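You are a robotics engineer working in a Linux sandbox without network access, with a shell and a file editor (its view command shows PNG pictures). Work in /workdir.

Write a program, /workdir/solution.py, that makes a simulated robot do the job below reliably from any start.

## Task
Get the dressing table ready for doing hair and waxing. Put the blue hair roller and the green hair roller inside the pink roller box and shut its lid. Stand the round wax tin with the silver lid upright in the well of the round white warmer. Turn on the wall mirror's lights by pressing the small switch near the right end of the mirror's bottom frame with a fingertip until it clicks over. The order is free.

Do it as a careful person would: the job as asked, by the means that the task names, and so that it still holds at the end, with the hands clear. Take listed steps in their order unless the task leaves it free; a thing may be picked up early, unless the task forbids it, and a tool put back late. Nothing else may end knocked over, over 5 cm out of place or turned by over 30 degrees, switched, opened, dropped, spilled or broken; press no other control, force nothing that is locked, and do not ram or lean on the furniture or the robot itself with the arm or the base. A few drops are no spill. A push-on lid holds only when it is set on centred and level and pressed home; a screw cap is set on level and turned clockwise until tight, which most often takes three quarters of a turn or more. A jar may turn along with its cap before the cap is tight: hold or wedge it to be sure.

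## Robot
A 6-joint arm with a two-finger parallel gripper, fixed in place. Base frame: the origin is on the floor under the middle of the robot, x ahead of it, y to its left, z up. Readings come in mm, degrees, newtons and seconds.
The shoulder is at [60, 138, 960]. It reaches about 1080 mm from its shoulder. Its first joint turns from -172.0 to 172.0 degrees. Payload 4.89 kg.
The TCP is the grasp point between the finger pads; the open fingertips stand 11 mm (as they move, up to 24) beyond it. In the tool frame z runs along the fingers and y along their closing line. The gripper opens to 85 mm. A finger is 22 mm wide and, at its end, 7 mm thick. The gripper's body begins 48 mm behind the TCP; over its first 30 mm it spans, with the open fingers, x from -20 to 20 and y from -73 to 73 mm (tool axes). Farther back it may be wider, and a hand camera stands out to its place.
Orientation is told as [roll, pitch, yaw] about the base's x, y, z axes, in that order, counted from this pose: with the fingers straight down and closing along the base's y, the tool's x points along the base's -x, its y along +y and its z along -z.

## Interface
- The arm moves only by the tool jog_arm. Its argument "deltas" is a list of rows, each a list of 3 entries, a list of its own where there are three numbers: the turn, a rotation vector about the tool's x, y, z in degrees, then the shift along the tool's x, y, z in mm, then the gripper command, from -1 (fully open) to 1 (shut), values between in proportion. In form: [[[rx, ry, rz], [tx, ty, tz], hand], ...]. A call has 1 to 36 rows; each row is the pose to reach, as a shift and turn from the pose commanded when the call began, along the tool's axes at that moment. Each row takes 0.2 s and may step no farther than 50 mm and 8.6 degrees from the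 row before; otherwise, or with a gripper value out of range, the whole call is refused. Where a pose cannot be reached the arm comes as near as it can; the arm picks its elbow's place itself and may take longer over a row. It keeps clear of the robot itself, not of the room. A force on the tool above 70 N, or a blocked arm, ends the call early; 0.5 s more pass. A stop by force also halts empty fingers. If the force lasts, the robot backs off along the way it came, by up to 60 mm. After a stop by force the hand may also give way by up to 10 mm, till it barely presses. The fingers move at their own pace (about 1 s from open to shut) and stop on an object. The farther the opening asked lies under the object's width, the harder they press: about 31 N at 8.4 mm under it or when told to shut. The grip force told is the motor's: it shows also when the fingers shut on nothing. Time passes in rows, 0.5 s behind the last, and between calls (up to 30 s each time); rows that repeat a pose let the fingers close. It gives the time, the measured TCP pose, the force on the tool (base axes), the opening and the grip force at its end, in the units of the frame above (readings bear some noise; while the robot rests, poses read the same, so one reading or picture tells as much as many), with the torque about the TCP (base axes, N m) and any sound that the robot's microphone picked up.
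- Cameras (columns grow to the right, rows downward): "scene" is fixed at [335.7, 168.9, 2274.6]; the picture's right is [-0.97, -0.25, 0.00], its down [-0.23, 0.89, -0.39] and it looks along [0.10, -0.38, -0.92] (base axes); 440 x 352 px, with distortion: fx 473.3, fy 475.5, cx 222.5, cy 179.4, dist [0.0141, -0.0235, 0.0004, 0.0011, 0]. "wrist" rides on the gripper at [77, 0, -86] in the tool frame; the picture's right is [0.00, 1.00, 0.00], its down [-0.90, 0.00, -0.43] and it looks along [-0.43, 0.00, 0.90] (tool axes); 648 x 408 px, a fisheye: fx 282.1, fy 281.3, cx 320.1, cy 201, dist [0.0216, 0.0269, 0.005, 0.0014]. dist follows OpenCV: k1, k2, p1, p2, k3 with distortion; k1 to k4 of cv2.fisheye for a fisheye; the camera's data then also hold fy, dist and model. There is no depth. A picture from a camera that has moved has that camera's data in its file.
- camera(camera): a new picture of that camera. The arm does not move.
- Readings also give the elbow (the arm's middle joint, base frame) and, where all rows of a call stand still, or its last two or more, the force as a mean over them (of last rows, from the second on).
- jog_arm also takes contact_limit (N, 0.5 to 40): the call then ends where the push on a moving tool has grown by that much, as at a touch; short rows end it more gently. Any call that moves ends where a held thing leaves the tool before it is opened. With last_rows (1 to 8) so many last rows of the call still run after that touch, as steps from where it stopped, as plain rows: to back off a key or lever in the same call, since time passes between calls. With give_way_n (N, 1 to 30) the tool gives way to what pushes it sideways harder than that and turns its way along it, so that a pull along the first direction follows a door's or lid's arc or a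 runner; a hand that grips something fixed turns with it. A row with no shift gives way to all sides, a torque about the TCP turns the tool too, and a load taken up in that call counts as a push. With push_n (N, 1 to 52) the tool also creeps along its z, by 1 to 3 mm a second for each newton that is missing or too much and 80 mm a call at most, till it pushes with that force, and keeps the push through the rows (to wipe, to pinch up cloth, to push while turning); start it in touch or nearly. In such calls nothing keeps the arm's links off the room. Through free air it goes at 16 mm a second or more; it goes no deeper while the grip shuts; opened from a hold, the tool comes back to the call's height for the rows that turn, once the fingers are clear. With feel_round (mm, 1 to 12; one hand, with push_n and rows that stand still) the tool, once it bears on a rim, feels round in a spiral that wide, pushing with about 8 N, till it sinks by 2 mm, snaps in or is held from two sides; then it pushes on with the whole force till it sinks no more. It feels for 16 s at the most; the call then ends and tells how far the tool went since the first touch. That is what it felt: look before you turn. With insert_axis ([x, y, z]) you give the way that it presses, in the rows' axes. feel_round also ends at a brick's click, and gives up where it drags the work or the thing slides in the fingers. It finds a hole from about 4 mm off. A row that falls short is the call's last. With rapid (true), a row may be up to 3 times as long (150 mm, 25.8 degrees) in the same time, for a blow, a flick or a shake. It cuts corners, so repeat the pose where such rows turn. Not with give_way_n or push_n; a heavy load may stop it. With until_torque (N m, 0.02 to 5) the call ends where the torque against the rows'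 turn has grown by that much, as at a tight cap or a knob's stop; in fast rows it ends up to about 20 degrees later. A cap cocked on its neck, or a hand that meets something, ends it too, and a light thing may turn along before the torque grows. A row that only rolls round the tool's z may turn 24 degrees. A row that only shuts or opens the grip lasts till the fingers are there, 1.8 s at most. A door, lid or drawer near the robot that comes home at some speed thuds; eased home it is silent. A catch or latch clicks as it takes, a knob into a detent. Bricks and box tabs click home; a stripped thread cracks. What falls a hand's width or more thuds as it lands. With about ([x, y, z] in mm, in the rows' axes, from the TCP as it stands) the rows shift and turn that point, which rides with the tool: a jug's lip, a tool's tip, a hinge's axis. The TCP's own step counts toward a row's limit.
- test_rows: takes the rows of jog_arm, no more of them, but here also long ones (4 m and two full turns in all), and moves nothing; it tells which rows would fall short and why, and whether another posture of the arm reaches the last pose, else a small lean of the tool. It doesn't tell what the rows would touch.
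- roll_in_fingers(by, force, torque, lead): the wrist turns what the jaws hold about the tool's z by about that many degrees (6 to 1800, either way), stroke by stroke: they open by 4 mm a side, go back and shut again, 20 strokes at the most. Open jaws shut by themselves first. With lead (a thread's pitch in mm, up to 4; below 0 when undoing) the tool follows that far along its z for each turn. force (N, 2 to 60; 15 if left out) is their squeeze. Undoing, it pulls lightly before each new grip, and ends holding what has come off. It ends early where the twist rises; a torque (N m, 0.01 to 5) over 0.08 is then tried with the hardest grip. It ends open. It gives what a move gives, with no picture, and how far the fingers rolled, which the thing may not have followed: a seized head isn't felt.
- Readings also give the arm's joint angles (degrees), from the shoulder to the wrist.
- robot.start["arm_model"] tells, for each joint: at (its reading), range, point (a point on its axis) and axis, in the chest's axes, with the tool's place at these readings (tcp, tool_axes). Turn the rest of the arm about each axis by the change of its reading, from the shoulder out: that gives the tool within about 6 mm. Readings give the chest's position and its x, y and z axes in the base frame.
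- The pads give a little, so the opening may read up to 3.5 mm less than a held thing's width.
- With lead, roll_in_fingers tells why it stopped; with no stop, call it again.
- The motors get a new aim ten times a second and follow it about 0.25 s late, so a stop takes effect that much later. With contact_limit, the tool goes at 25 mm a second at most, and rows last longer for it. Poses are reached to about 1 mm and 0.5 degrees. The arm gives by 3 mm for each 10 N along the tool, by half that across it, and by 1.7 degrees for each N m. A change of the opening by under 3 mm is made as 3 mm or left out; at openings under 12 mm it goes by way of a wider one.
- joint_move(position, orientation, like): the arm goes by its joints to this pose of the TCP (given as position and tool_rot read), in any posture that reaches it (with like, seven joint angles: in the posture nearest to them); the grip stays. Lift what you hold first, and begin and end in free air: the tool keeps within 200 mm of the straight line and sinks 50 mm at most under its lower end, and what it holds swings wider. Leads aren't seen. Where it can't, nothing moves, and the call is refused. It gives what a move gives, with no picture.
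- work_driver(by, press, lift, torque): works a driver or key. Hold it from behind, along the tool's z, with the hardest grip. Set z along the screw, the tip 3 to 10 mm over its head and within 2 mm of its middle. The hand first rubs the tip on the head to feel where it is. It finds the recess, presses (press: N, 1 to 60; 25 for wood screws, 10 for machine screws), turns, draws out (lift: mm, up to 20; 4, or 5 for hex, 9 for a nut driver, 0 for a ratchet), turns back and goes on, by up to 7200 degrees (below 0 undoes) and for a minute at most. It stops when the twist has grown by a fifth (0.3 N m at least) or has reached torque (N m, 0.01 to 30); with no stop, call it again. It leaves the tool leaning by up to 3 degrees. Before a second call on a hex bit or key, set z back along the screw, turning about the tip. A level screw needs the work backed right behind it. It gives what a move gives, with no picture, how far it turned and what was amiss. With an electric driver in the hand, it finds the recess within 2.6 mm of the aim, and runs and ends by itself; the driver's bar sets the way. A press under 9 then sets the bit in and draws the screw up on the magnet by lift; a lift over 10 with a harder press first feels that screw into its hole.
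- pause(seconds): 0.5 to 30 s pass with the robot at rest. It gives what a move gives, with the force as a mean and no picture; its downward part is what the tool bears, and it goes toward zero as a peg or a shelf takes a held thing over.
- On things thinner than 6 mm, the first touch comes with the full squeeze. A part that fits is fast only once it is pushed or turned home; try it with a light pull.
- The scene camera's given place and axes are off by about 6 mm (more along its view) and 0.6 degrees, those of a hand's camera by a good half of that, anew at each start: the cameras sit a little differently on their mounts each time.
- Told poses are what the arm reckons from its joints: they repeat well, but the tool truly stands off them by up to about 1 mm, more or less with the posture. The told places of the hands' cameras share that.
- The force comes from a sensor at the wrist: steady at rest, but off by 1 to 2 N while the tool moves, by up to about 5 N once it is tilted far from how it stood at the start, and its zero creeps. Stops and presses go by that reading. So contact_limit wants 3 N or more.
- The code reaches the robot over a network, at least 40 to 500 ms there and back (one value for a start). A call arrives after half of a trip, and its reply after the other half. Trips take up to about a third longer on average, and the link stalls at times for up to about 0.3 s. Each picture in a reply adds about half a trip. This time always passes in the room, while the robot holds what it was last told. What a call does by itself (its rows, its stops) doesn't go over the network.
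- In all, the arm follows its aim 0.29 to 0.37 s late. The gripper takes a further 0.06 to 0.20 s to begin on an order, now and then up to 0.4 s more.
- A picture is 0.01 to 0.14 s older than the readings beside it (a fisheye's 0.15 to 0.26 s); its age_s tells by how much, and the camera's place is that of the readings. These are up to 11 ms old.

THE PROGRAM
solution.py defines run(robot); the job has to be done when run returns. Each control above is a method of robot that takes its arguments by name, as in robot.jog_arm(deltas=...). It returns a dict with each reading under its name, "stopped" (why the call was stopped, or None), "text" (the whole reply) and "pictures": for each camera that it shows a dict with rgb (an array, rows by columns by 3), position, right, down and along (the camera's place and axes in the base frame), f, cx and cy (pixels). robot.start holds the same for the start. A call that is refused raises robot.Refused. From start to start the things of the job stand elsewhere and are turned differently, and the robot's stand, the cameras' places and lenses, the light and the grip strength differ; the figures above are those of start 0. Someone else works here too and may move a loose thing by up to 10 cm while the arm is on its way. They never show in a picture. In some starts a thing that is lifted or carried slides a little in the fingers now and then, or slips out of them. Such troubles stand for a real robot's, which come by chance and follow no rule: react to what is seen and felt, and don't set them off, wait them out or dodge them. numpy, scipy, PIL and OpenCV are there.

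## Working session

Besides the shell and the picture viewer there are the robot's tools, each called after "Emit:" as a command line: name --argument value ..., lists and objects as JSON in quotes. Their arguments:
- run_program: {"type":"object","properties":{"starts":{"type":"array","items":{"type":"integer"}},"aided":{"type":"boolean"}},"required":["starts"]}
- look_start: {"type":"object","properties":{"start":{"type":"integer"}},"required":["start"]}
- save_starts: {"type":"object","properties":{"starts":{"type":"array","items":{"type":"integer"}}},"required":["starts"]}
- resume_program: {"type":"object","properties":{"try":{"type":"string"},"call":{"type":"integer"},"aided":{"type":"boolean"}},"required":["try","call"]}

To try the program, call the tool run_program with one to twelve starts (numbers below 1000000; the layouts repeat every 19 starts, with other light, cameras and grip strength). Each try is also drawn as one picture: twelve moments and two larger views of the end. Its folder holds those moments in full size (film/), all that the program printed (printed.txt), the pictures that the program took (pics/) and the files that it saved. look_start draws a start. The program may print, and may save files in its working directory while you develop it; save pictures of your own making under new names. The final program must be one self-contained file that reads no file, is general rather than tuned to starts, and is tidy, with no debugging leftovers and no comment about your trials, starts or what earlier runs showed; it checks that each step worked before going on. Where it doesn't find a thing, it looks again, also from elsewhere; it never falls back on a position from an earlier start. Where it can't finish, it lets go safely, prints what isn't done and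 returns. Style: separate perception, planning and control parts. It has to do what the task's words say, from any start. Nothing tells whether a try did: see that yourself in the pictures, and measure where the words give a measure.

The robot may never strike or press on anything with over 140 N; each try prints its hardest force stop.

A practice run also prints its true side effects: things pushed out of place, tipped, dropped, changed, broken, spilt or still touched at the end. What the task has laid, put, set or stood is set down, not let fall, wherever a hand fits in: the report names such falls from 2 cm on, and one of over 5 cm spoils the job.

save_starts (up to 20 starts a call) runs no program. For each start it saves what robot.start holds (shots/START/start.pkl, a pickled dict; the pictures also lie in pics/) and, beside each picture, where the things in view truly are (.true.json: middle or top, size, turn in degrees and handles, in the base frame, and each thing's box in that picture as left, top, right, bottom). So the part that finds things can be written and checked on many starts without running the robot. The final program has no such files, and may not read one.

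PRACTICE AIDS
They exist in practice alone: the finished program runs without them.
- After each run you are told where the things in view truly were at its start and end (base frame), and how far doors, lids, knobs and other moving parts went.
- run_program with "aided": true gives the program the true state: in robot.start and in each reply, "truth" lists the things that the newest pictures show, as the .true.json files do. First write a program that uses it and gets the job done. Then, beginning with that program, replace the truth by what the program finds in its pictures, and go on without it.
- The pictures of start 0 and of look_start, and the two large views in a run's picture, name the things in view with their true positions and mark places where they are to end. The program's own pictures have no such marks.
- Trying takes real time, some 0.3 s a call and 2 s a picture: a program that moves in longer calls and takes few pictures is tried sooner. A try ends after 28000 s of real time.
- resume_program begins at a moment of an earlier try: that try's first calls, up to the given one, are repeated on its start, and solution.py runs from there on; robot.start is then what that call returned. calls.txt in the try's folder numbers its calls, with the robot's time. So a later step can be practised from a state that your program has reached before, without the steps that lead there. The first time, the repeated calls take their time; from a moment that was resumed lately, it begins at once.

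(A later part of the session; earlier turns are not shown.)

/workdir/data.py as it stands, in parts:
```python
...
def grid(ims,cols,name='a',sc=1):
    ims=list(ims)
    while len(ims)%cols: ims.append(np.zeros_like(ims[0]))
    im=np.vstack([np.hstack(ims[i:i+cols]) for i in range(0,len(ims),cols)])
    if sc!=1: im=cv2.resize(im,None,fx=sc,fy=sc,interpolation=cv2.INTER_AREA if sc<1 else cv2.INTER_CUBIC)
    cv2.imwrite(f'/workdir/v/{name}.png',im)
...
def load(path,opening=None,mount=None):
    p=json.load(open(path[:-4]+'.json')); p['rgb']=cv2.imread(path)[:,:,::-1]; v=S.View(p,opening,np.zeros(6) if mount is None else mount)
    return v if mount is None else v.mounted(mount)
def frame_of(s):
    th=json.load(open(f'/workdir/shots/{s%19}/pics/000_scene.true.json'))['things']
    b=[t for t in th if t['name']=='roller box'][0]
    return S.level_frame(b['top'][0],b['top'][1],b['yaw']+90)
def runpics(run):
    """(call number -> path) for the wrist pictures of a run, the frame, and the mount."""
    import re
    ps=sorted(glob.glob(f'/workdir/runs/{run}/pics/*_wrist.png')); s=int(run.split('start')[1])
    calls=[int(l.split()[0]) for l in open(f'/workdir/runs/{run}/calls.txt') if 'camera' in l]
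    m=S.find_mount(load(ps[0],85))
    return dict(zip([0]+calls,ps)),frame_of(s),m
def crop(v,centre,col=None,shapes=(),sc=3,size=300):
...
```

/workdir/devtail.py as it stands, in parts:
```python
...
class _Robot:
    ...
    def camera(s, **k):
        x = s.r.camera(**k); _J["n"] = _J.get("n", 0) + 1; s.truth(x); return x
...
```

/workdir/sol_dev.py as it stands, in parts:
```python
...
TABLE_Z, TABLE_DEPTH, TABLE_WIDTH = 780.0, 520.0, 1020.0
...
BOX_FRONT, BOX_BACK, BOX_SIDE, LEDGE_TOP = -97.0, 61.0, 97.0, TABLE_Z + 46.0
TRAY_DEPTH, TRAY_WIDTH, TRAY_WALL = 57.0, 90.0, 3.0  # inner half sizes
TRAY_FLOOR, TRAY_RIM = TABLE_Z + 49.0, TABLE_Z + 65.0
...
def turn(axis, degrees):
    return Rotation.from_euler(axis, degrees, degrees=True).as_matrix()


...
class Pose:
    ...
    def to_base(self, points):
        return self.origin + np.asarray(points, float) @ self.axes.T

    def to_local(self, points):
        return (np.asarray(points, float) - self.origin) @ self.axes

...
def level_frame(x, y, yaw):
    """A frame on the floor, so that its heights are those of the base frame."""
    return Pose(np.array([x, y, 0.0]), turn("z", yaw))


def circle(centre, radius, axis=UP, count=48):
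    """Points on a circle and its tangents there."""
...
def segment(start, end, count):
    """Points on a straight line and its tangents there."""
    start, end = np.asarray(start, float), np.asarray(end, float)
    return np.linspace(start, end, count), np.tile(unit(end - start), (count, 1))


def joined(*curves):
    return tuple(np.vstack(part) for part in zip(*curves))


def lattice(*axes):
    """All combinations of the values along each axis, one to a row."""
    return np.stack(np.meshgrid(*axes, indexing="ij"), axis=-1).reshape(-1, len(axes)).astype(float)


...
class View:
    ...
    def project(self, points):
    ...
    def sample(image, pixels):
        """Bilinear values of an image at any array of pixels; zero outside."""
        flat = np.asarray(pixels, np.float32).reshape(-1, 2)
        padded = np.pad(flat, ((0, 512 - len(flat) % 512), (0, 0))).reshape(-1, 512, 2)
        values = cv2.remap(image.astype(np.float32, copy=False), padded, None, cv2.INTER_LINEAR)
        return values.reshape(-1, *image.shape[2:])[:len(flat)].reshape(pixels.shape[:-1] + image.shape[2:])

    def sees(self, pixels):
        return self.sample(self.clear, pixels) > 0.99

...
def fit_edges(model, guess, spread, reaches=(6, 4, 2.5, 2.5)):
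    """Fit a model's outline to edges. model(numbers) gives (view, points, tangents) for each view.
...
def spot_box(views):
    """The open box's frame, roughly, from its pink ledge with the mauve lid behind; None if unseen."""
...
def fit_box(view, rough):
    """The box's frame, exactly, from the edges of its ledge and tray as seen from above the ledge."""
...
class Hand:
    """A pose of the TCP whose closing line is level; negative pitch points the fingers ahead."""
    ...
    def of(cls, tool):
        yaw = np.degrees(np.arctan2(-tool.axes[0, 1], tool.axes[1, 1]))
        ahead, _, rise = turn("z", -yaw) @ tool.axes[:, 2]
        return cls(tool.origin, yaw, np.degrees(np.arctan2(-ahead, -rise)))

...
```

```bash
cd /workdir && cat src/40_plan.py src/50_control.py; sed -n 1,70p src/10_geom.py
```

```text
# ======================================================================================
# Planning
# ======================================================================================

HOVER_Z = TABLE_Z + 135.0
PAD_DEPTH = 14.0  # how far from the fingertips' end a thing is gripped
RELEASE_PLAY = 12.0  # how much the fingers open to let go
MOST_YAW, MOST_PITCH = 125.0, 48.0  # how far the hand turns from facing the wall, and leans, to handle things
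AMPLE, TIGHT = 15.0, 1.5  # gaps beside the hand: the one aimed for and the least allowed


class Setback(Exception):
    """A step did not go as planned."""


@dataclass
class Hand:
    """A pose of the TCP whose closing line is level; negative pitch points the fingers ahead."""
    position: np.ndarray
    yaw: float
    pitch: float = 0.0

    @classmethod
    def of(cls, tool):
        yaw = np.degrees(np.arctan2(-tool.axes[0, 1], tool.axes[1, 1]))
        ahead, _, rise = turn("z", -yaw) @ tool.axes[:, 2]
        return cls(tool.origin, yaw, np.degrees(np.arctan2(-ahead, -rise)))

    @classmethod
    def within(cls, frame, place, yaw=0.0, pitch=0.0):
        return cls(frame.to_base(place), frame.yaw + yaw, pitch)

    @property
    def tool(self):
        return Pose(self.position, turn("z", self.yaw) @ turn("y", self.pitch) @ FINGERS_DOWN)

    def moved(self, shift):
        return replace(self, position=self.position + shift)

    def at_height(self, height):
        return replace(self, position=np.r_[self.position[:2], height])

    def bringing(self, point):
        """The pose that brings a point of the tool frame to this pose's position."""
        return self.moved(-self.tool.axes @ point)

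    def towards(self, goal, step, swing=7.0):
        """Poses on the straight way to a goal, no more than a step and a swing apart."""
        way, yaw, pitch = goal.position - self.position, goal.yaw - self.yaw, goal.pitch - self.pitch
        count = max(np.linalg.norm(way) / step, np.hypot(yaw, pitch) / swing, 1)
        return [Hand(self.position + way * share, self.yaw + yaw * share, self.pitch + pitch * share)
                for share in np.linspace(0, 1, int(np.ceil(count)) + 1)[1:]]


@dataclass
class Grasp:
    hand: Hand
    width: float  # of the thing between the pads
    opening: float  # on the way down to it


def hand_points(opening):
    """Points on the fingers, body, camera and wrist, in the tool frame."""
    blocks = [*hand_blocks(opening), np.array([(38, -35, -135), (105, 35, -72)])]
    grids = [lattice(*(np.linspace(a, b, 3) for a, b in zip(low, high))) for low, high in blocks]
    half = np.linspace(0, 9, 4) + opening / 2
    tips = lattice(np.linspace(-11, 11, 7), np.r_[half, -half], [tip_reach(opening)])
    wrist = [circle(np.array([0, 0, z]), radius, count=12)[0] for z, radius in ((-165, 46), (-205, 62), (-280, 62))]
    return np.vstack([*grids, tips, *wrist])


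def obstacles(scene, without=None):
    """All that the hand must not touch. Whatever lies beyond the table's left and back edges counts as solid."""
    table, box, far = scene.table, scene.box, 3000.0
    wall_u, wall_v = TRAY_DEPTH + TRAY_WALL + 1, TRAY_WIDTH + TRAY_WALL + 1
    shapes = [Block(table.frame, (-far, -far, 0), (far, far, TABLE_Z)),
              Block(table.frame, (-far, table.left + 15, 0), (far, far, far)),
              Block(table.frame, (table.front + TABLE_DEPTH - 25, -far, 0), (far, far, far)),
              Block(box, (BOX_FRONT, -BOX_SIDE, TABLE_Z), (BOX_BACK, BOX_SIDE, TRAY_FLOOR)),
              Block(box, (BOX_FRONT - 22, -72, TABLE_Z), (BOX_FRONT, -38, LEDGE_TOP - 8)),
              Block(lid_frame(box, scene.lid_angle), (-LID_LENGTH - LID_TAB, -BOX_SIDE, 0), (0, BOX_SIDE, LID_HEIGHT))]
    for side in (-1, 1):
        (u0, u1), (v0, v1) = sorted((side * TRAY_DEPTH, side * wall_u)), sorted((side * TRAY_WIDTH, side * wall_v))
        shapes += [Block(box, (u0, -wall_v, TRAY_FLOOR), (u1, wall_v, TRAY_RIM)),
                   Block(box, (-wall_u, v0, TRAY_FLOOR), (wall_u, v1, TRAY_RIM))]
    if scene.warmer is not None:
        warmer = level_frame(*scene.warmer[:2], table.frame.yaw)
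        dial = Block(warmer, (-WARMER_RADIUS - 24, -14, TABLE_Z), (0, 14, TABLE_Z + 54))
        shapes += [standing(*scene.warmer[:2], TABLE_Z, WARMER_RADIUS + 3, WARMER_TOP - TABLE_Z), dial]
    return shapes + [thing for name, thing in scene.things.items() if name != without]


def gaps(shapes, clouds):
    """The least distance of each cloud of points from each shape: clouds by shapes."""
    return np.stack([shape.distance(clouds).min(axis=-1) for shape in shapes], axis=-1)


def crowding(gap):
    """The cost of these gaps: nothing where all are ample, a great deal where one is too tight."""
    return (np.maximum(AMPLE - gap, 0) ** 2).sum(axis=-1) + 1e4 * np.maximum(TIGHT - gap, 0).sum(axis=-1)


def lookouts(scene):
    """Poses from which the hand camera sees the box and the table round it."""
    return [Hand.within(scene.box, (u, v, TABLE_Z + rise), yaw, pitch) for u, v, rise, yaw, pitch in (
        (-170, -110, 320, 0, 10), (-60, -130, 300, 0, 10), (-190, -10, 260, 20, 5),
        (-130, -300, 300, 0, 10), (40, -200, 300, -20, -10), (-100, -520, 320, 0, 0))]


def tray_lookouts(scene):
    return [Hand.within(scene.box, (u, v, TABLE_Z + 220)) for u, v in ((-10, -10), (-40, -60), (10, 30))]


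def well_lookouts(scene):
    return [Hand(scene.warmer + scene.table.frame.axes @ offset, scene.table.frame.yaw + yaw)
            for offset, yaw in (((0, 0, 110), 0), ((50, -30, 150), -30), ((20, 0, 190), 30))]


def plan_route(scene, start, goal, opening, load=None):
    """Poses that lead to a goal: straight if that is clear, else up, across and down, no higher than needed."""
    points = hand_points(opening)
    if load is not None:
        points = np.vstack([points, start.tool.to_local(scene.things[load].skin())])
    shapes = obstacles(scene, without=load)

    def gap(first, last):
        hands = [first, *first.towards(last, 15, 10)]
        return gaps(shapes, np.array([hand.tool.to_base(points) for hand in hands])).min()

    if gap(start, goal) > 2 * AMPLE:
        return [goal]
    best = None
    for height in max(start.position[2], goal.position[2]) + np.arange(0, 200, 8.0):
        route = [start.at_height(height), goal.at_height(height), goal]
        room = min(gap(*route[:2]), AMPLE - 2)
        if best is None or room > best[0] + 0.5:
            best = room, route
        if room >= AMPLE - 2:
            break
    if best[0] < 0:
        raise Setback("there is no clear way for the hand")
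    return best[1]


def roller_grips(roller, square):
    """Ways to grip a roller: the pose of the pads' middle, the width there, and a cost for the less sure ways."""
    if roller.upright:
        ways = [(roller.top - 12 * roller.axis, yaw, 2 * roller.radius, 0) for yaw in square + np.arange(-100, 101, 10)]
    else:
        heading, middle = np.degrees(np.arctan2(roller.axis[1], roller.axis[0])), roller.centre + 3 * UP
        ways = [(middle + along * roller.axis, yaw, 2 * roller.radius, 1.5 * abs(along))
                for along in (0, -10, 10, -19, 19) for yaw in heading + 180 * np.arange(-2, 3)]
        if abs(roller.axis[2]) < 0.2:
            ways += [(middle, yaw, roller.length, 80) for yaw in heading + 90 + 180 * np.arange(-2, 2)]
    return [(Hand(place, yaw, pitch), width, doubt + 1.2 * abs(pitch))
            for place, yaw, width, doubt in ways for pitch in (0, -12, 12, -22, 22)]


def tin_grips(tin, square):
    """The same for the tin. The hand leans with a toppled tin as far as it can, so that it can stand it up."""
    if tin.upright:
        turns = [(yaw, 0.0, 0.0) for yaw in square + np.arange(-100, 101, 10)]
    else:
        heading, tilt = np.degrees([np.arctan2(tin.axis[1], tin.axis[0]), np.arccos(tin.axis[2])])
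        turns = [(heading + 180 * half, (min(tilt, MOST_PITCH) - less) * (-1) ** half, 20 * less)
                 for half in range(-2, 3) for less in range(0, 41, 8)]
    return [(Hand(tin.lid - depth * tin.axis, yaw, pitch), 2 * tin.radius, doubt + 30 * (16 - depth))
            for depth in (16, 9) for yaw, pitch, doubt in turns]


def plan_grasp(scene, name, near_yaw):
    """The grasp with which the hand comes straight down on a thing with the most room."""
    square, grasps, likings = scene.table.frame.yaw, [], []
    for pads, width, doubt in (tin_grips if name == "tin" else roller_grips)(scene.things[name], square):
        for play in (24, 12) if abs(pads.yaw - square) <= MOST_YAW else ():
            hand = pads.bringing([0, 0, tip_reach(width) - PAD_DEPTH])
            grasps.append(Grasp(hand, width, min(width + play, FULL_OPENING)))
            likings.append(doubt + 0.1 * abs(pads.yaw - near_yaw) + 6 * (24 - play))
    points = {opening: hand_points(opening) for opening in {grasp.opening for grasp in grasps}}
    clouds = np.array([grasp.hand.tool.to_base(points[grasp.opening]) for grasp in grasps])
    gap = np.min([gaps(obstacles(scene, without=name), clouds + rise * UP) for rise in (0, 18, 45)], axis=0)
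    best = np.argmin(crowding(gap) + likings)
    if gap[best].min() < 0.3:
        raise Setback("there is no room for the fingers")
    return grasps[best]


def plan_hover(scene, name, grasp):
    """A pose for a close look at a thing with open fingers: over its grasp, or as far to the right as need be."""
    height = max(HOVER_Z, scene.things[name].rims()[:, 2].max() + 75)
    over = replace(grasp.hand, pitch=0.0 if name == "tin" else grasp.hand.pitch).at_height(height)
    shifts = np.outer(np.arange(0, 100, 5.0), -scene.table.frame.axes[:, 1])
    clouds = over.tool.to_base(hand_points(FULL_OPENING)) + shifts[:, None]
    clear = gaps(obstacles(scene), clouds).min(axis=1) > 2 * TIGHT
    return over.moved(shifts[clear.argmax()])


def squared_pitch(hand, thing):
    """The pitch nearest to straight down at which a held thing stands upright or lies level."""
    across, between_pads, along = thing.axis @ hand.tool.axes
    return 0.0 if abs(between_pads) > 0.7 else (45 - np.degrees(np.arctan2(across, along))) % 90 - 45


def resting(pose, body, floor):
    """The pose over or under this one at which the lowest of these points of the tool frame touches a floor."""
    return pose.moved(UP * (floor - pose.tool.to_base(body)[:, 2].min()))


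def plan_stowing(scene, name, hand, opening):
    """The pose at which the held roller rests in the tray with the most room for it and the fingers."""
    roller, box = scene.things[name], scene.box
    pitch, centre = squared_pitch(hand, roller), hand.tool.to_local(roller.centre)
    body, fingers = hand.tool.to_local(roller.skin()[::2]), hand_points(opening)
    shapes, options, costs = obstacles(scene, without=name), [], []
    spots = lattice(np.arange(-36, 37, 6), np.arange(-72, 73, 6), [0])
    for yaw in (0, -45, 45, -90, 90):
        pose = resting(Hand.within(box, (0, 0, 0), yaw, pitch).bringing(centre), body, TRAY_FLOOR)
        lid_room = lid_gap(box.to_local(pose.tool.to_base(body)) + spots[:, None]).min(axis=1)
        fitting, lid_room = spots[lid_room > 8], lid_room[lid_room > 8]
        cloud = np.vstack([pose.tool.to_base(body) + (TIGHT + 1) * UP, pose.tool.to_base(fingers)])
        gap = gaps(shapes, cloud + (fitting @ box.axes.T)[:, None])
        options += [(pose.moved(box.axes @ spot), least) for spot, least in zip(fitting, gap.min(axis=1))]
        # Keeping left of the middle, by the rollers already there, leaves the wider room for the next one.
        liking = 0.1 * abs(pose.yaw - hand.yaw) + 0.1 * abs(yaw) + 0.15 * np.abs(fitting[:, 1] - 30)
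        costs += list(crowding(np.c_[gap, lid_room]) + liking)
    if not costs or options[np.argmin(costs)][1] < 0.3:
        raise Setback("there is no room in the box")
    return options[np.argmin(costs)][0]


def plan_seating(scene, hand):
    """The pose at which the held tin stands in the middle of the well, with the most room for the hand."""
    tin, square = scene.things["tin"], scene.table.frame.yaw
    across, _, along = tin.axis @ hand.tool.axes
    pitch = np.clip(np.degrees(np.arctan2(across, -along)), -MOST_PITCH, MOST_PITCH)
    middle, body = hand.tool.to_local(tin.centre - 15 * tin.axis), hand.tool.to_local(tin.rims())
    yaws = np.r_[hand.yaw, square + np.arange(-120, 121, 15)]
    options = [resting(Hand(scene.warmer, yaw, pitch).bringing(middle), body, WELL_FLOOR) for yaw in yaws]
    clouds = np.array([option.tool.to_base(hand_points(FULL_OPENING)) for option in options])
    gap = gaps(obstacles(replace(scene, warmer=None), without="tin"), clouds)
    liking = 0.1 * np.abs(yaws - hand.yaw) + np.maximum(np.abs(yaws - square), 45)
    return options[np.argmin(crowding(gap - 2 * AMPLE) + liking)]


LID_PITCH = -25.0  # leans the hand away from the wall and the mirror


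def pushing_edge(frame, place):
    """The pose in which the lowest edge of the shut, leaning fingertips is at a place."""
    return Hand(place, frame.yaw, LID_PITCH).bringing([11, 0, tip_reach(0)])


def plan_lid_stroke(box):
    """Poses that draw the lid by its tab from behind its open place until it is nearly shut."""
    tab = [-LID_LENGTH - 7, 0, LID_HEIGHT + 1]
    return [pushing_edge(box, lid_frame(box, angle).to_base(tab)) for angle in np.linspace(LID_OPEN + 8, 5, 18)]


def plan_lid_press(box):
    """The pose in which the fingertips just touch the front of the shut lid."""
    return pushing_edge(box, lid_frame(box, 0).to_base([-LID_LENGTH + 20, 0, LID_HEIGHT]))


def mirror_lookouts(table):
    """Pairs of poses, one over the other, from which the hand camera faces the wall."""
    u, middle = table.front + 220, table.left - TABLE_WIDTH / 2
    return [[Hand.within(table.frame, (u, middle + aside, TABLE_Z + rise), pitch=-60) for rise in rises]
            for aside, rises in ((0, (370, 490)), (-130, (330, 450)), (130, (420, 540)))]


def switch_lookouts(mirror, switch):
    return [Hand(switch + mirror.axes @ offset, mirror.yaw, -65)
            for offset in ((-115, -30, 25), (-150, -45, 35), (-130, 30, 30))]


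def fingertip_pose(mirror, place):
    """The pose in which the shut fingertips, pointing at the mirror, end at a place."""
    return Hand(place, mirror.yaw, -78).bringing([0, 0, tip_reach(0) + 2.3])


# ======================================================================================
# Control
# ======================================================================================

ROW_TIME, MOST_ROWS = 0.2, 36
FAST, CARRYING, SLOW, CREEPING = 220.0, 140.0, 25.0, 8.0  # speeds


class Arm:
    """Turns hand poses into robot calls and keeps the latest readings."""

    def __init__(self, robot):
        self.robot, self.asked, self.mounts = robot, FULL_OPENING, []
        self._note(robot.start)

    def _note(self, reading):
        axes = Rotation.from_euler("xyz", reading["tool_rot"], degrees=True).as_matrix() @ FINGERS_DOWN
        self.tool = Pose(np.array(reading["position"], float), axes)
        self.hand, self.width = Hand.of(self.tool), reading["grip_width"]
        self.force = np.array(reading.get("mean force") or reading["ft_force"], float)
        self.clicked = "heard:" in reading["text"] and "click" in reading["text"].split("heard:")[1]

    def _follow(self, hands, touch=None):
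        """Pass through these poses, one to a row. True if a touch ended the motion."""
        limit = {} if touch is None else {"contact_limit": touch}
        grip = float(np.clip(1 - 2 * self.asked / FULL_OPENING, -1, 1))
        for first in range(0, len(hands), MOST_ROWS):
            rows = [[Rotation.from_matrix(self.tool.axes.T @ hand.tool.axes).as_rotvec(degrees=True).tolist(),
                     self.tool.to_local(hand.position).tolist(), grip] for hand in hands[first:first + MOST_ROWS]]
            try:
                reading = self.robot.jog_arm(deltas=rows, **limit)
            except self.robot.Refused as refusal:
                raise Setback(f"a motion was refused: {refusal}") from refusal
            self._note(reading)
            if reading["stopped"] and limit and "as was asked" in reading["stopped"]:
                return True
            if reading["stopped"]:
                raise Setback(reading["stopped"])
        if np.linalg.norm(self.tool.origin - hands[-1].position) > 8:
            raise Setback("the arm fell short of its goal")
        return False

    def _path(self, legs):
        hands = [self.hand]
        for goal, speed in legs:
            hands += hands[-1].towards(goal, speed * ROW_TIME)
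        return hands[1:]

    def move(self, *goals, speed=FAST, opening=None):
        """Go through these poses in free air and come to rest."""
        self.asked = self.asked if opening is None else opening
        self._follow(self._path([(goal, speed) for goal in goals]) + [goals[-1]] * 2)

    def feel(self, *goals, speed=SLOW, touch=4.0):
        """Go through these poses until something is touched; tells whether it was."""
        return self._follow(self._path([(goal, speed) for goal in goals]), touch)

    def land(self, goal, beyond, touch=4.0):
        """Go straight to a pose, creeping at last and up to some way beyond it.

        Gives how far short of the pose the touch came, or None if there was none.
        """
        way = goal.position - self.hand.position
        ahead = unit(way)
        legs = [(goal.moved(-ahead * min(7.0, np.linalg.norm(way))), SLOW), (goal.moved(ahead * beyond), CREEPING)]
        return (goal.position - self.hand.position) @ ahead if self._follow(self._path(legs), touch) else None

    def set_opening(self, opening):
        self.asked = opening
        self._follow([self.hand] * 3)

    def holds(self, width):
        return self.asked < width - 4 and abs(self.width - width + 1) < 4.5

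    def view_of(self, picture):
        """A hand picture as a view. The first few with open fingers tell how the camera really sits."""
        if self.width > FULL_OPENING - 1 and len(self.mounts) < 3:
            mount = find_mount(View(picture, self.width))
            self.mounts += [] if mount is None else [mount]
        return View(picture, self.width, np.median(self.mounts or [np.zeros(6)], axis=0))

    def look(self):
        return self.view_of(self.robot.camera(camera="wrist")["pictures"]["wrist"])

    def look_from_above(self):
        return View(self.robot.camera(camera="scene")["pictures"]["scene"])


# ======================================================================================
# Geometry: the sizes of the things and of the hand
# ======================================================================================

TABLE_Z, TABLE_DEPTH, TABLE_WIDTH = 780.0, 520.0, 1020.0

ROLLER_RADIUS, ROLLER_LENGTH, ROLLER_CHAMFER = 16.0, 62.0, 3.4
TIN_RADIUS, TIN_HEIGHT, TIN_WEIGHT = 37.7, 75.0, 3.0
TIN_LID = 14.0  # the height of its knurled band
ROLLER_LOOKS, TIN_LOOKS = (1.4, 11.1, 0.0), (0.6, TIN_RADIUS - 0.6, TIN_LID)  # see Cylinder.edges
WELL_RADIUS, WARMER_RADIUS = 49.6, 69.0
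WARMER_TOP, WELL_FLOOR = TABLE_Z + 85.0, TABLE_Z + 35.0

# The box frame stands under the middle of the tray: u (first axis) towards the hinge, v to the left.
BOX_FRONT, BOX_BACK, BOX_SIDE, LEDGE_TOP = -97.0, 61.0, 97.0, TABLE_Z + 46.0
TRAY_DEPTH, TRAY_WIDTH, TRAY_WALL = 57.0, 90.0, 3.0  # inner half sizes
TRAY_FLOOR, TRAY_RIM = TABLE_Z + 49.0, TABLE_Z + 65.0
HINGE_U, HINGE_Z = 62.0, TABLE_Z + 66.0
LID_LENGTH, LID_HEIGHT, LID_TAB, LID_OPEN = 124.0, 52.0, 17.0, 100.0

MIRROR_BAND = 58.0  # the width of the mirror's frame

UP = np.array([0.0, 0.0, 1.0])
FINGERS_DOWN = np.diag([-1.0, 1.0, -1.0])
FULL_OPENING = 85.0
CAMERA_PLACE, CAMERA_TILT = np.array([76.8, 0.0, -85.8]), 25.47  # the hand camera in the tool frame


def turn(axis, degrees):
    return Rotation.from_euler(axis, degrees, degrees=True).as_matrix()


def unit(vector):
    return vector / (np.linalg.norm(vector, axis=-1, keepdims=True) + 1e-12)


@dataclass
class Pose:
    """A frame in the base frame: its origin and its axes as columns."""
    origin: np.ndarray
    axes: np.ndarray

    def to_base(self, points):
        return self.origin + np.asarray(points, float) @ self.axes.T

    def to_local(self, points):
        return (np.asarray(points, float) - self.origin) @ self.axes

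    @property
    def yaw(self):
        return np.degrees(np.arctan2(self.axes[1, 0], self.axes[0, 0]))


def level_frame(x, y, yaw):
    """A frame on the floor, so that its heights are those of the base frame."""
    return Pose(np.array([x, y, 0.0]), turn("z", yaw))


def circle(centre, radius, axis=UP, count=48):
    """Points on a circle and its tangents there."""
    first = unit(np.cross(axis, [0.0, 1.0, 0.0] if abs(axis[1]) < 0.9 else [1.0, 0.0, 0.0]))
    second = np.cross(axis, first)
    angle = np.linspace(0, 2 * np.pi, count, endpoint=False)[:, None]
    outward = np.cos(angle) * first + np.sin(angle) * second
    return centre + radius * outward, np.cross(axis, outward)


def segment(start, end, count):
    """Points on a straight line and its tangents there."""
    start, end = np.asarray(start, float), np.asarray(end, float)
```

```bash
cd /workdir && export OMP_NUM_THREADS=1 && cat build.sh && ls runs | tail -50 | tr '\n' ' ' && cat t35.py && cat > t37.py <<'E'
from data import *
run='022_start73'; P,F,m=runpics(run)
ims=[]
def overlay(v,box,sc,size,c):
    im=crop(v,c,sc=sc,size=size); p=v.project(c); h=size/2
    rim_u, rim_v, ledge_z = 61, 93, S.LEDGE_TOP - 3
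    pts,_=S.joined(S.segment([-97,-85,ledge_z],[-97,85,ledge_z],14),S.segment([-rim_u,-85,845],[-rim_u,85,845],14),
      *[S.segment([-89,s*97,ledge_z],[-68,s*97,ledge_z],4) for s in (-1,1)],*[S.segment([-50,s*93,845],[50,s*93,845],6) for s in (-1,1)],
      S.segment([57,-85,829],[57,85,829],10),S.segment([57,-85,845],[57,85,845],10))
    for q in v.project(box.to_base(pts)): cv2.circle(im,tuple(int(x) for x in (h+sc*(q-p)).round()),1,(0,255,0),-1)
    return im
for k in list(P)[1:6]:
    v=load(P[k],85,m); h=S.Hand.of(v.tool); p=F.to_local(h.position)
    if k==2 or abs(p[2]-1000)<3:
        ims.append(overlay(v,F,3.6 if k==2 else 2.6,760,F.to_base([-10,0,835])))
grid(ims[:2],2)
E
python3 t37.py
```

```text
cat src/*.py > sol_dev.py
if [ "$1" = dev ]; then cat src/*.py devtail.py > solution.py; else cat src/*.py > solution.py; fi
016_start1 016_start2 016_start4 016_start5 016_start6 017_start1 017_start2 017_start7 018_start1 018_start2 018_start7 019_start1 019_start10 019_start5 020_start48 020_start49 020_start50 020_start51 020_start52 020_start53 020_start54 020_start55 020_start56 020_start57 020_start58 020_start59 021_start60 021_start61 021_start62 021_start63 021_start64 021_start65 021_start66 021_start67 021_start68 021_start69 021_start70 021_start71 022_start72 022_start73 022_start74 022_start75 022_start76 022_start77 022_start78 022_start79 022_start80 022_start81 022_start82 022_start83 from data import *
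import re
orig=S.fit_edges; last=[]
def fe(*a,**k):
    r=orig(*a,**k); last.append(r); return r
S.fit_edges=fe
rng=np.random.default_rng(0); R=[]
for s in (60,64,70,71):
    run=f'021_start{s}'; P,F,m=runpics(run)
    ks=[int(re.search(r' c(\d+)\]',l)[1]) for l in open(f'runs/{run}/log.txt') if 'M box' in l]
    for k in ks:
        v=load(P[k],85,m)
        for i in range(12):
            d=rng.uniform(0,35); a=rng.uniform(0,6.28)
            S.fit_box(v,S.level_frame(*F.to_base([d*np.cos(a),d*np.sin(a),0])[:2],F.yaw+rng.normal(0,4)))
            n,sup=last[-1]; R.append((np.hypot(*(n[:2]-F.origin[:2])),sup[0]))
R=np.array(R)
for lo,hi in ((0,3),(3,6),(6,12),(12,100)):
    x=R[(R[:,0]>=lo)&(R[:,0]<hi),1]; print(lo,hi,len(x),np.percentile(x,[0,10,50,90,100]).round(2) if len(x) else '')
```

View /workdir/v/a.png

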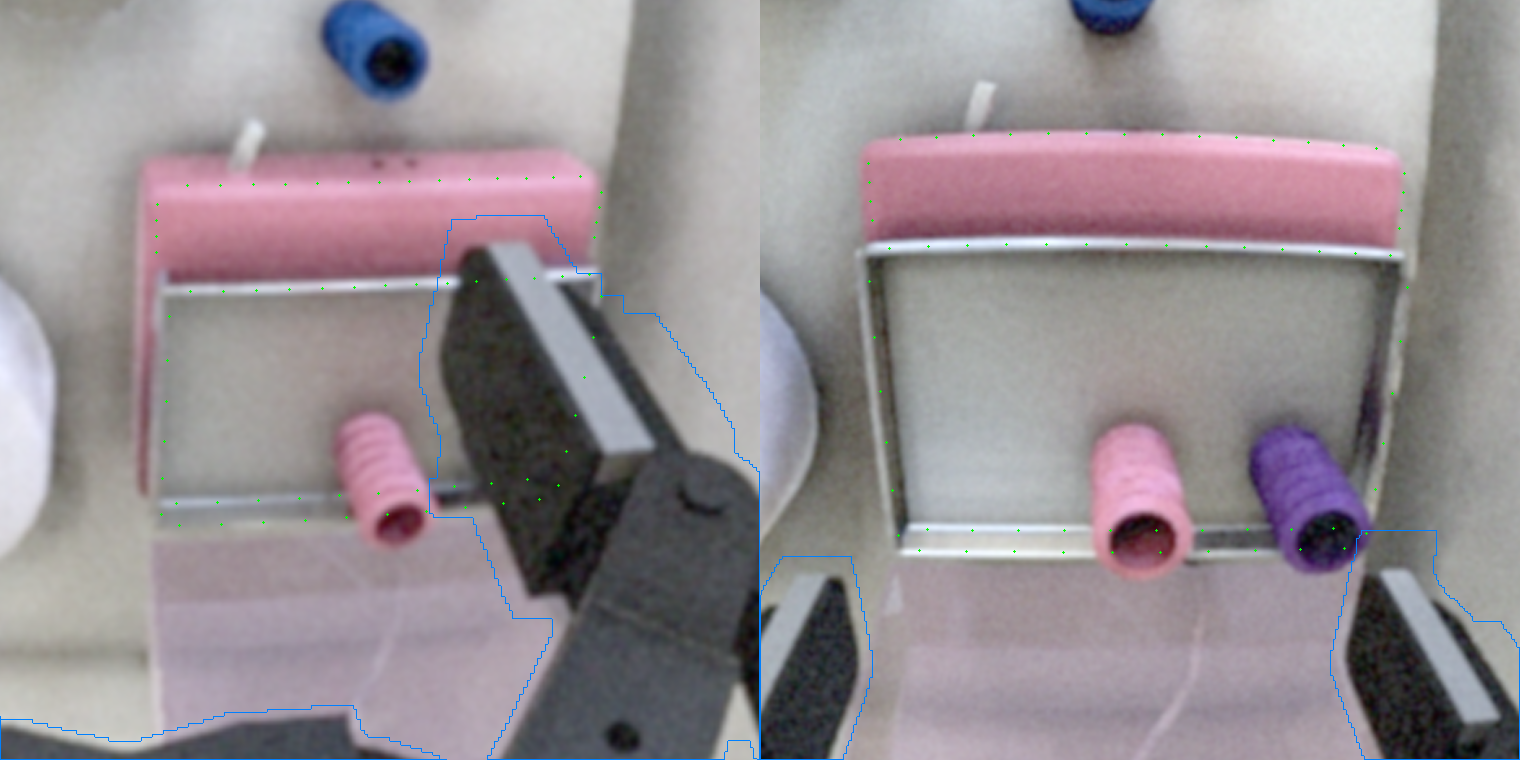

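```bash
cd /workdir && export OMP_NUM_THREADS=1 && cat > t38.py <<'E'
from data import *
import pickle,time,os
# collect all lookout / tray views
items=[]
for d in sorted(glob.glob('runs/014_*')+glob.glob('runs/02[012]_*')):
    run=d.split('/')[-1]
    try: P,F,m=runpics(run)
    except Exception as e: print(run,e); continue
    if m is None: m=np.zeros(6)
    n=0
    for k in list(P)[1:]:
        p=json.load(open(P[k][:-4]+'.json'))
        axes=np.array([p['right'],p['down'],p['along']]).T@S.turn('z',-90)@S.turn('y',S.CAMERA_TILT)
        pos=F.to_local(np.array(p['position'])-axes@S.CAMERA_PLACE)
        if n==0: items.append((run,k,P[k],m,'look')); n+=1
        elif abs(pos[2]-1000)<3 and n<4: items.append((run,k,P[k],m,'tray')); n+=1
pickle.dump(items,open('boxviews.pkl','wb')); print(len(items))
R=[]
t=time.time()
for run,k,p,m,kind in items:
    F=frame_of(int(run.split('start')[1])); v=load(p,85,m)
    r=S.spot_box([v]); b=None if r is None else S.fit_box(v,r); tr=S.fit_box(v,F)
    e=lambda b: [np.nan]*3 if b is None else [*F.to_local(b.origin)[:2],(b.yaw-F.yaw+180)%360-180]
    R.append((kind=='tray',*e(r),*e(b),*e(tr)))
    if not np.hypot(*R[-1][4:6])<3.5: print(run,k,kind,np.round(R[-1][1:],1))
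R=np.array(R); print(time.time()-t)
for kind in (0,1):
    x=R[R[:,0]==kind,1:]; print(kind,len(x),'mean',np.nanmean(x,0).round(1),'\n max',np.nanmax(abs(x),0).round(1),np.isnan(x).sum(0))
E
python3 t38.py
```

```text
184
014_start38 2 look [ 5.2 -7.8  1.   4.8 -4.3  0.8 -1.1 -4.   0.7]
014_start38 18 tray [ 0.9  6.3 -1.   nan  nan  nan -1.1  0.6  0.4]
014_start38 32 tray [ 2.3  7.7 -0.5 -1.  11.5 -0.  -0.9  0.9  0.4]
014_start39 18 tray [ 3.8  9.4  0.  -0.5 10.5 -1.1 -0.2  2.   0.2]
014_start41 2 look [ 6.8 -3.4  2.   1.8 -5.5 -1.1  1.3 -5.2 -0.9]
014_start41 4 tray [ 3.8 11.4  1.   0.5 11.8 -0.3  0.4  1.9  0. ]
014_start42 4 tray [ 0.2 -8.5  0.   0.6 -5.4 -0.   0.6  1.4 -0. ]
014_start43 4 tray [-0.2  7.4  1.  -2.   9.  -0.7 -2.3 -1.8  0.3]
014_start44 2 look [ 7.3  1.4  0.5  6.6 -4.1  0.6  1.1 -4.2  0.4]
014_start44 4 tray [ 0.9  7.7 -0.5  0.7 11.9 -0.1  0.6  0.3 -0. ]
014_start44 18 tray [ 1.6  9.8  1.   0.7 10.8 -0.1  0.7  0.1  0.1]
014_start45 2 look [ 4.4 -4.3  2.   3.6 -6.2  0.7 -1.3 -6.2  0.4]
014_start45 18 tray [ 3.7  7.7  1.  -1.1  9.9  0.  -1.1 -0.6  0.2]
014_start45 32 tray [ 3.7  7.7  1.  -1.   6.6  0.2 -1.  -0.9  0.3]
014_start46 2 look [-8.1 -3.1 -5.  -0.1 -6.2 -3.2  0.4 -5.4 -2.6]
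014_start46 4 tray [-0.5  6.3  0.5 -1.2  6.7 -1.1 -1.  -1.2  0.2]
014_start46 32 tray [-0.5  7.7  1.  -1.3  9.4 -0.3 -1.1 -1.1 -0. ]
014_start47 2 look [ 1.8 -6.4  0.  -0.8 -3.5  0.3 -0.8 -3.6  0.4]
020_start48 2 look [-1.8 -8.1 -1.5 -2.  -3.  -0.1  0.4 -4.6 -1.9]
020_start48 18 tray [-1.2  7.   0.  -1.8 11.  -0.2 -1.9  0.1  0.1]
020_start48 32 tray [-1.2  5.6 -0.5 -1.6  5.   0.2 -1.6 -0.2  0.1]
020_start49 2 look [-3.3 -0.8 -6.  -3.5 -5.2 -5.2  0.1 -3.3  0.2]
020_start49 18 tray [-0.5  9.1 -0.5 -0.1  8.6 -0.2 -0.1  1.7  0. ]
020_start51 2 look [-9.2 -2.4 -5.5 -1.2 -4.3 -3.5 -1.3 -3.9  0.3]
020_start51 32 tray [-1.2 10.4  1.  -1.8 11.5 -0.4 -1.8  1.1 -0.1]
020_start52 2 look [  4.8 -11.4  -0.5   3.1 -12.3  -2.5   0.2  -6.4  -0.7]
020_start52 4 tray [ 0.8 -6.6  0.5  0.1 -4.3 -0.6  0.2 -1.7 -0.1]
020_start52 18 tray [  0.8 -11.6  -0.5  -0.   -4.1  -0.6  -0.   -1.5  -0. ]
020_start52 32 tray [ 1.8  8.4  1.5  0.1  9.  -0.3  0.1 -1.5 -0. ]
020_start53 2 look [ 0.9 -0.8 -2.   2.6 -3.3 -2.4  2.8 -3.1 -2.3]
020_start54 32 tray [ 0.2  7.  -1.  -1.8 10.9 -0.2 -1.9  1.2  0.1]
020_start55 2 look [  3.2 -14.5  -7.5   2.1 -10.6  -2.8   2.6  -4.3  -2. ]
020_start55 32 tray [ 3.7  4.9  0.5 -0.1  5.8 -0.1 -0.2 -1.2  0.1]
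020_start56 2 look [-11.2  -1.4  -5.5  -6.2  -1.3  -6.3  -1.   -3.8  -2.9]
020_start56 18 tray [ 1.8  5.4  0.  -2.4  6.  -0.1 -2.4  0.3  0.2]
020_start56 32 tray [ 1.8  6.6  0.  -2.   6.5 -0.2 -2.1  0.3  0.1]
020_start57 2 look [ 4.4 -2.9 -3.   2.1 -9.4 -2.4  0.1 -5.3  0.5]
020_start58 2 look [ 3.8 -8.4 -0.5  0.3 -5.4 -0.8  0.3 -3.3  0.5]
020_start59 2 look [-4.  -0.1  0.  -4.8 -3.7  1.7  0.6 -8.9 -2.1]
020_start59 32 tray [ 2.3  9.1  0.5 -1.7  9.1 -0.5 -1.7  0.2  0. ]
021_start60 2 look [-5.2 -1.4 -5.5  0.6 -5.  -3.6  1.7 -5.8 -2.6]
021_start60 4 tray [ 2.8  9.4  0.5 -0.4 10.3 -0.6 -0.6  1.2 -0. ]
021_start61 2 look [ 3.7 -9.2 -1.5  2.8 -5.4 -0.2  2.7 -5.1 -0.1]
021_start61 18 tray [ 3.   9.8  1.   1.9 10.6  0.1  1.9  0.   0.2]
021_start62 2 look [ 6.8 -8.4  0.5  5.8 -5.3  0.5  0.5 -4.2 -0.2]
021_start62 32 tray [ 1.8  6.4 -1.  -0.4  6.1 -0.  -0.5 -0.2  0.1]
021_start63 2 look [-6.  -3.8 -6.  -2.7 -6.4 -4.8  1.4 -6.2 -2.8]
021_start63 18 tray [-0.4  6.1 -1.  -0.6  7.2 -0.5 -0.8  0.4  0.2]
021_start63 32 tray [-1.9  6.3 -1.  -0.5  9.2 -0.9 -0.6  0.4  0. ]
021_start65 2 look [ 5.9  2.8  0.5 -0.5 -3.7  0.4  0.1 -2.2 -1.5]
021_start65 4 tray [-0.5  4.9 -1.  -1.1  9.  -0.6 -0.6 -0.1  0.4]
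021_start66 2 look [-1.2  7.4  1.5 -3.5  4.5  0.4 -3.4 -3.6  0.8]
021_start66 18 tray [ 0.8  6.4 -0.5 -2.9  8.9 -0.7 -2.4  0.6  0.5]
021_start67 4 tray [ 1.6  8.4  1.   0.5 10.1 -0.2  0.5 -0.2  0.2]
021_start67 18 tray [ 3.   7.  -0.5  0.3 10.2 -0.3  0.3 -0.2 -0. ]
021_start68 2 look [-3.2 -1.  -1.  -5.5 -3.9  2.9  0.  -6.8 -2.4]
021_start68 32 tray [-2.6  4.2 -3.  -1.1  4.4 -0.6 -1.1 -0.9 -0.7]
021_start69 2 look [ 5.9  2.8 -0.5  5.9  0.7  0.6  1.4 -1.6 -1.9]
021_start70 2 look [ 0.8 -9.4 -1.   2.1 -8.  -1.1  2.9 -3.7 -2.3]
021_start71 32 tray [ 2.8  8.4  2.   0.8 10.5  0.   0.7  0.4  0.2]
022_start72 2 look [ 6.  -8.8 -0.5  2.3 -4.2  0.8 -0.6 -5.4 -1.9]
022_start72 18 tray [ 0.2  5.6 -0.5 -1.7  9.8  0.1 -1.6 -0.4  0.4]
022_start72 32 tray [ 0.9  9.1  2.5 -1.9  9.6  0.2 -1.7 -2.6  0. ]
022_start73 2 look [ 1.6 -5.7 -1.  -1.  -7.3 -0.  -1.  -7.6 -0.1]
022_start73 18 tray [ 3.   5.6 -0.5 -0.4  7.6 -0.8 -0.6 -1.4 -0.2]
022_start74 2 look [ 3.2 -1.7 -7.  -1.  -4.4 -3.4  0.5 -2.9 -1.9]
022_start75 2 look [-2.2 -7.4 -3.   1.4 -6.8 -2.5  1.7 -2.1 -2.6]
022_start75 4 tray [ 0.8  7.4  0.  -0.9  8.4 -0.2 -0.8  2.1  0. ]
022_start75 32 tray [-0.2  7.4  0.5 -1.2  6.9  0.1 -1.2 -0.5 -0.3]
022_start76 2 look [ 9.5 -8.1 -1.   6.5 -4.   0.5  0.3 -4.5 -0.2]
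022_start77 2 look [-1.2 -7.4 -3.   0.6 -8.2 -2.8  0.9 -7.6 -2.4]
022_start78 2 look [ 2.3  0.7  0.5  2.6 -6.6 -2.3  2.5 -3.3 -2.5]
022_start80 2 look [-4.6 -5.3 -4.5 -4.9 -5.5 -4.5 -1.  -4.2  0.5]
022_start80 4 tray [-1.2 11.3  2.  -0.6 10.5 -0.5 -0.6  1.1  0.1]
022_start81 2 look [ 1.8 -1.4  1.5  4.  -1.3  0.3 -2.  -1.8 -0.1]
022_start81 4 tray [ 1.8  9.4  1.  -0.5  7.8 -0.4 -0.6  0.1  0.2]
022_start82 2 look [ 3.7 -0.8 -4.   2.8 -5.4 -3.   0.5 -4.1  0.3]
022_start82 4 tray [ 1.6  5.6 -1.5 -0.   9.9 -1.1 -0.4  1.9  0.2]
022_start83 2 look [-5.3 -6.  -6.   0.4 -6.1 -4.   0.7 -8.4 -2.4]
022_start83 32 tray [ 3.   7.   0.   nan  nan  nan -0.4 -1.8 -0.5]
40.77217769622803
0 46 mean [ 0.7 -3.  -2.2  0.6 -4.3 -1.4  0.3 -4.3 -1. ] 
 max [11.2 14.5  7.5  6.6 12.3  6.3  3.4  8.9  2.9] [0 0 0 0 0 0 0 0 0]
1 138 mean [ 1.5  2.9  0.  -0.6  2.6 -0.  -0.6  0.1  0.1] 
 max [ 4.8 11.6  3.   2.9 11.9  1.1  2.5  2.7  0.7] [0 0 0 2 2 2 0 0 0]
```

```bash
cd /workdir && export OMP_NUM_THREADS=1 && cat > t39.py <<'E'
from data import *
import pickle,time,sys
from copy import copy
from sol_dev import *
items=pickle.load(open('boxviews.pkl','rb'))
def reddened(self):
    view=copy(self); red,green,_=np.moveaxis(self.rgb,2,0)
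    view.rgb=np.dstack([(red-green)/(red+green+0.2)]*3)
    return view
def outline(eye,foot=3,top=3,rim=61):
    """eye in the box frame"""
    rim_u=rim
    def height(face_seen): return TABLE_Z+foot if face_seen else LEDGE_TOP-top
    front=height(eye[0]<BOX_FRONT); sides=[(side*BOX_SIDE,height(side*eye[1]>BOX_SIDE)) for side in (-1,1)]
    return joined(segment([BOX_FRONT,-85,front],[BOX_FRONT,85,front],24),
                  segment([-rim_u,-85,TRAY_RIM],[-rim_u,85,TRAY_RIM],24),
                  *[segment([BOX_FRONT+8,v,z],[-68,v,z],12) for v,z in sides])
def fit(view,rough,**k):
    points,tangents=outline(rough.to_local(view.camera.origin),**k); pink=reddened(view)
    def model(numbers):
        box=level_frame(*numbers)
        return [(pink,box.to_base(points),tangents@box.axes.T)]
    numbers,support=fit_edges(model,[*rough.origin[:2],rough.yaw],[20,20,8],(20,12,6,3))
    return level_frame(*numbers),support[0]
if __name__=='__main__':
    rng=np.random.default_rng(0); R=[]; t=time.time()
    for run,k,p,m,kind in items:
        F=frame_of(int(run.split('start')[1])); v=load(p,85,m)
        e=lambda b: [*F.to_local(b.origin)[:2],(b.yaw-F.yaw+180)%360-180]
        for d in (0,12,25):
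            a=rng.uniform(0,6.28)
            b,s=fit(v,level_frame(*F.to_base([d*np.cos(a),d*np.sin(a),0])[:2],F.yaw+rng.normal(0,d/5)))
            R.append((kind=='tray',d,*e(b),s))
    R=np.array(R); print(time.time()-t); np.save('boxR.npy',R)
    for kind in (0,1):
      for d in (0,12,25):
        x=R[(R[:,0]==kind)&(R[:,1]==d),2:]; bad=np.hypot(*(x[:,:2]-np.median(x[:,:2],0)).T)>4.5
        print(kind,d,len(x),'med',np.median(x,0).round(2),'sd',x[~bad].std(0).round(2),'minsup',x[~bad,3].min().round(2),'bad',bad.sum(),x[bad].round(1).tolist()[:8])
E
python3 t39.py
```

```text
35.23067355155945
0 0 46 med [-2.32 -2.83 -1.66  0.63] sd [1.42 1.15 0.39 0.09] minsup 0.43 bad 1 [[-3.1, -8.1, -2.1, 0.6]]
0 12 46 med [-2.22 -2.84 -1.65  0.64] sd [1.43 1.24 0.47 0.09] minsup 0.45 bad 3 [[-3.1, -7.4, -2.1, 0.5], [-2.5, -8.3, -1.7, 0.6], [1.7, 0.5, -0.4, 0.5]]
0 25 46 med [-2.18 -2.9  -1.63  0.59] sd [1.43 1.24 0.39 0.09] minsup 0.42 bad 5 [[-3.2, -8.0, -2.1, 0.6], [-2.3, -7.9, -1.5, 0.5], [57.1, 5.3, 0.5, 0.8], [-2.4, 23.8, -3.6, 0.4], [58.6, 3.2, 0.6, 0.7]]
1 0 138 med [-2.67 -0.99 -0.    0.75] sd [0.99 1.   0.17 0.09] minsup 0.53 bad 0 []
1 12 138 med [-2.79 -1.04 -0.02  0.78] sd [1.03 1.04 0.17 0.09] minsup 0.51 bad 1 [[9.6, -20.4, -12.2, 0.3]]
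1 25 138 med [-2.92 -1.03 -0.07  0.51] sd [0.96 1.21 0.16 0.1 ] minsup 0.6 bad 98 [[-3.4, -21.3, 0.4, 0.4], [12.2, -25.1, -15.3, 0.3], [-3.0, -24.5, 0.4, 0.4], [-32.9, 5.7, 3.3, 0.2], [-19.1, 13.3, 12.2, 0.2], [-3.3, 32.8, -0.0, 0.4], [-4.9, -28.4, 0.1, 0.4], [-34.4, -4.3, -0.1, 0.3]]
```

```bash
cd /workdir && export OMP_NUM_THREADS=1 && cat > t40.py <<'E'
from data import *
import pickle,time,sys
from sol_dev import *
items=pickle.load(open('boxviews.pkl','rb'))
def settle(view,rough):
    eye=rough.to_local(view.camera.origin)
    def level(face_in_sight): return TABLE_Z+5 if face_in_sight else LEDGE_TOP-3
    across,along=np.linspace(-85,85,12),np.linspace(BOX_FRONT+8,-70,6)
    def outline(out):
        return np.vstack([lattice([BOX_FRONT-out],across,[level(eye[0]<BOX_FRONT)]),lattice([RIM+out],across,[TRAY_RIM]),
                          *[lattice(along,[side*(BOX_SIDE+out)],[level(side*eye[1]>BOX_SIDE)]) for side in (-1,1)]])
    red,green,_=np.moveaxis(view.rgb,2,0); pink=np.clip((red-green)/(red+green+0.2),0,0.2)
    best=rough
    for step in (4.5,1.5):
        shifts=lattice(*[np.arange(-6,7)*step]*2,[0])
        opts=[]
        for yaw in best.yaw+np.arange(-3,4)*step*0.6:
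            box=level_frame(*best.origin[:2],yaw)
            inner,outer=(view.project(box.to_base(outline(o*step)+shifts[:,None])) for o in (-1,1))
            seen=view.sees(inner)&view.sees(outer)
            merit=((view.sample(pink,inner)-view.sample(pink,outer))*seen).sum(axis=1)/np.maximum(seen.sum(axis=1),0.6*seen.shape[1])
            opts.append((merit.max(),level_frame(*box.to_base(shifts[merit.argmax()])[:2],yaw)))
        m,best=max(opts,key=lambda o:o[0])
    return best,m
def polish(view,rough,reaches):
    rim_u, rim_v, ledge_z = TRAY_DEPTH + TRAY_WALL + 1, TRAY_WIDTH + TRAY_WALL, LEDGE_TOP - 3
    points, tangents = joined(
        segment([BOX_FRONT, -85, ledge_z], [BOX_FRONT, 85, ledge_z], 30),
        segment([-rim_u, -85, TRAY_RIM], [-rim_u, 85, TRAY_RIM], 20),
        *[segment([BOX_FRONT + 8, side * BOX_SIDE, ledge_z], [-68, side * BOX_SIDE, ledge_z], 14) for side in (-1, 1)],
        *[segment([-50, side * rim_v, TRAY_RIM], [50, side * rim_v, TRAY_RIM], 8) for side in (-1, 1)])
    def model(numbers):
        box = level_frame(*numbers)
        return [(view, box.to_base(points), tangents @ box.axes.T)]
    numbers, support = fit_edges(model, [*rough.origin[:2], rough.yaw], [3,3,1], reaches)
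    return level_frame(*numbers),support[0]
RIM=-63
rng=np.random.default_rng(0); R=[]; t=time.time()
for run,k,p,m,kind in items:
    F=frame_of(int(run.split('start')[1])); v=load(p,85,m)
    e=lambda b: [*F.to_local(b.origin)[:2],(b.yaw-F.yaw+180)%360-180]
    for d in (0,12,25):
        a=rng.uniform(0,6.28)
        b,s=settle(v,level_frame(*F.to_base([d*np.cos(a),d*np.sin(a),0])[:2],F.yaw+rng.normal(0,d/6)))
        c,s2=polish(v,b,(3,2.5,2.5))
        R.append((kind=='tray',d,*e(b),s,*e(c),s2))
R=np.array(R); print(time.time()-t); np.set_printoptions(linewidth=200,suppress=True)
for kind in (0,1):
  for d in (0,12,25):
    x=R[(R[:,0]==kind)&(R[:,1]==d),2:]
    print(kind,d,len(x),'med',np.median(x,0).round(2),'\n   min',x.min(0).round(2),'max',x.max(0).round(2))
E
python3 t40.py
```

```text
52.941171407699585
0 0 46 med [-1.5   1.5   0.    0.08 -1.12 -0.36 -0.    0.82] 
   min [-4.5  -6.   -0.9   0.07 -3.55 -6.34 -0.63  0.66] max [3.   4.5  0.9  0.09 2.79 3.82 0.58 0.92]
0 12 46 med [-1.77  0.22  0.08  0.08 -1.11 -0.73  0.09  0.81] 
   min [-4.76 -7.28 -1.27  0.07 -3.52 -6.21 -0.58  0.66] max [1.62 4.69 0.78 0.09 2.76 2.54 0.81 0.98]
0 25 46 med [-1.82  0.75 -0.04  0.08 -1.   -0.55  0.06  0.82] 
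   min [-4.25 -6.67 -1.47  0.07 -3.69 -6.35 -0.52  0.62] max [1.74 5.25 0.93 0.09 2.8  4.53 0.73 0.92]
1 0 138 med [-0.21 -1.5   0.    0.13 -0.65 -1.7  -0.12  0.82] 
   min [-3.   -4.5  -0.9   0.12 -2.68 -4.32 -0.71  0.64] max [1.5  3.   0.   0.15 2.05 2.12 0.26 0.98]
1 12 138 med [-0.66 -1.72 -0.07  0.13 -0.6  -1.6  -0.12  0.82] 
   min [-2.79 -4.5  -0.99  0.1  -2.48 -4.28 -0.73  0.62] max [1.88 3.26 0.55 0.15 2.06 2.18 0.58 0.98]
1 25 138 med [-0.72 -1.62 -0.07  0.13 -0.63 -1.65 -0.11  0.81] 
   min [-3.42 -5.42 -0.87  0.1  -2.63 -4.31 -0.71  0.61] max [1.71 3.85 0.85 0.14 2.06 2.79 0.52 0.97]
```

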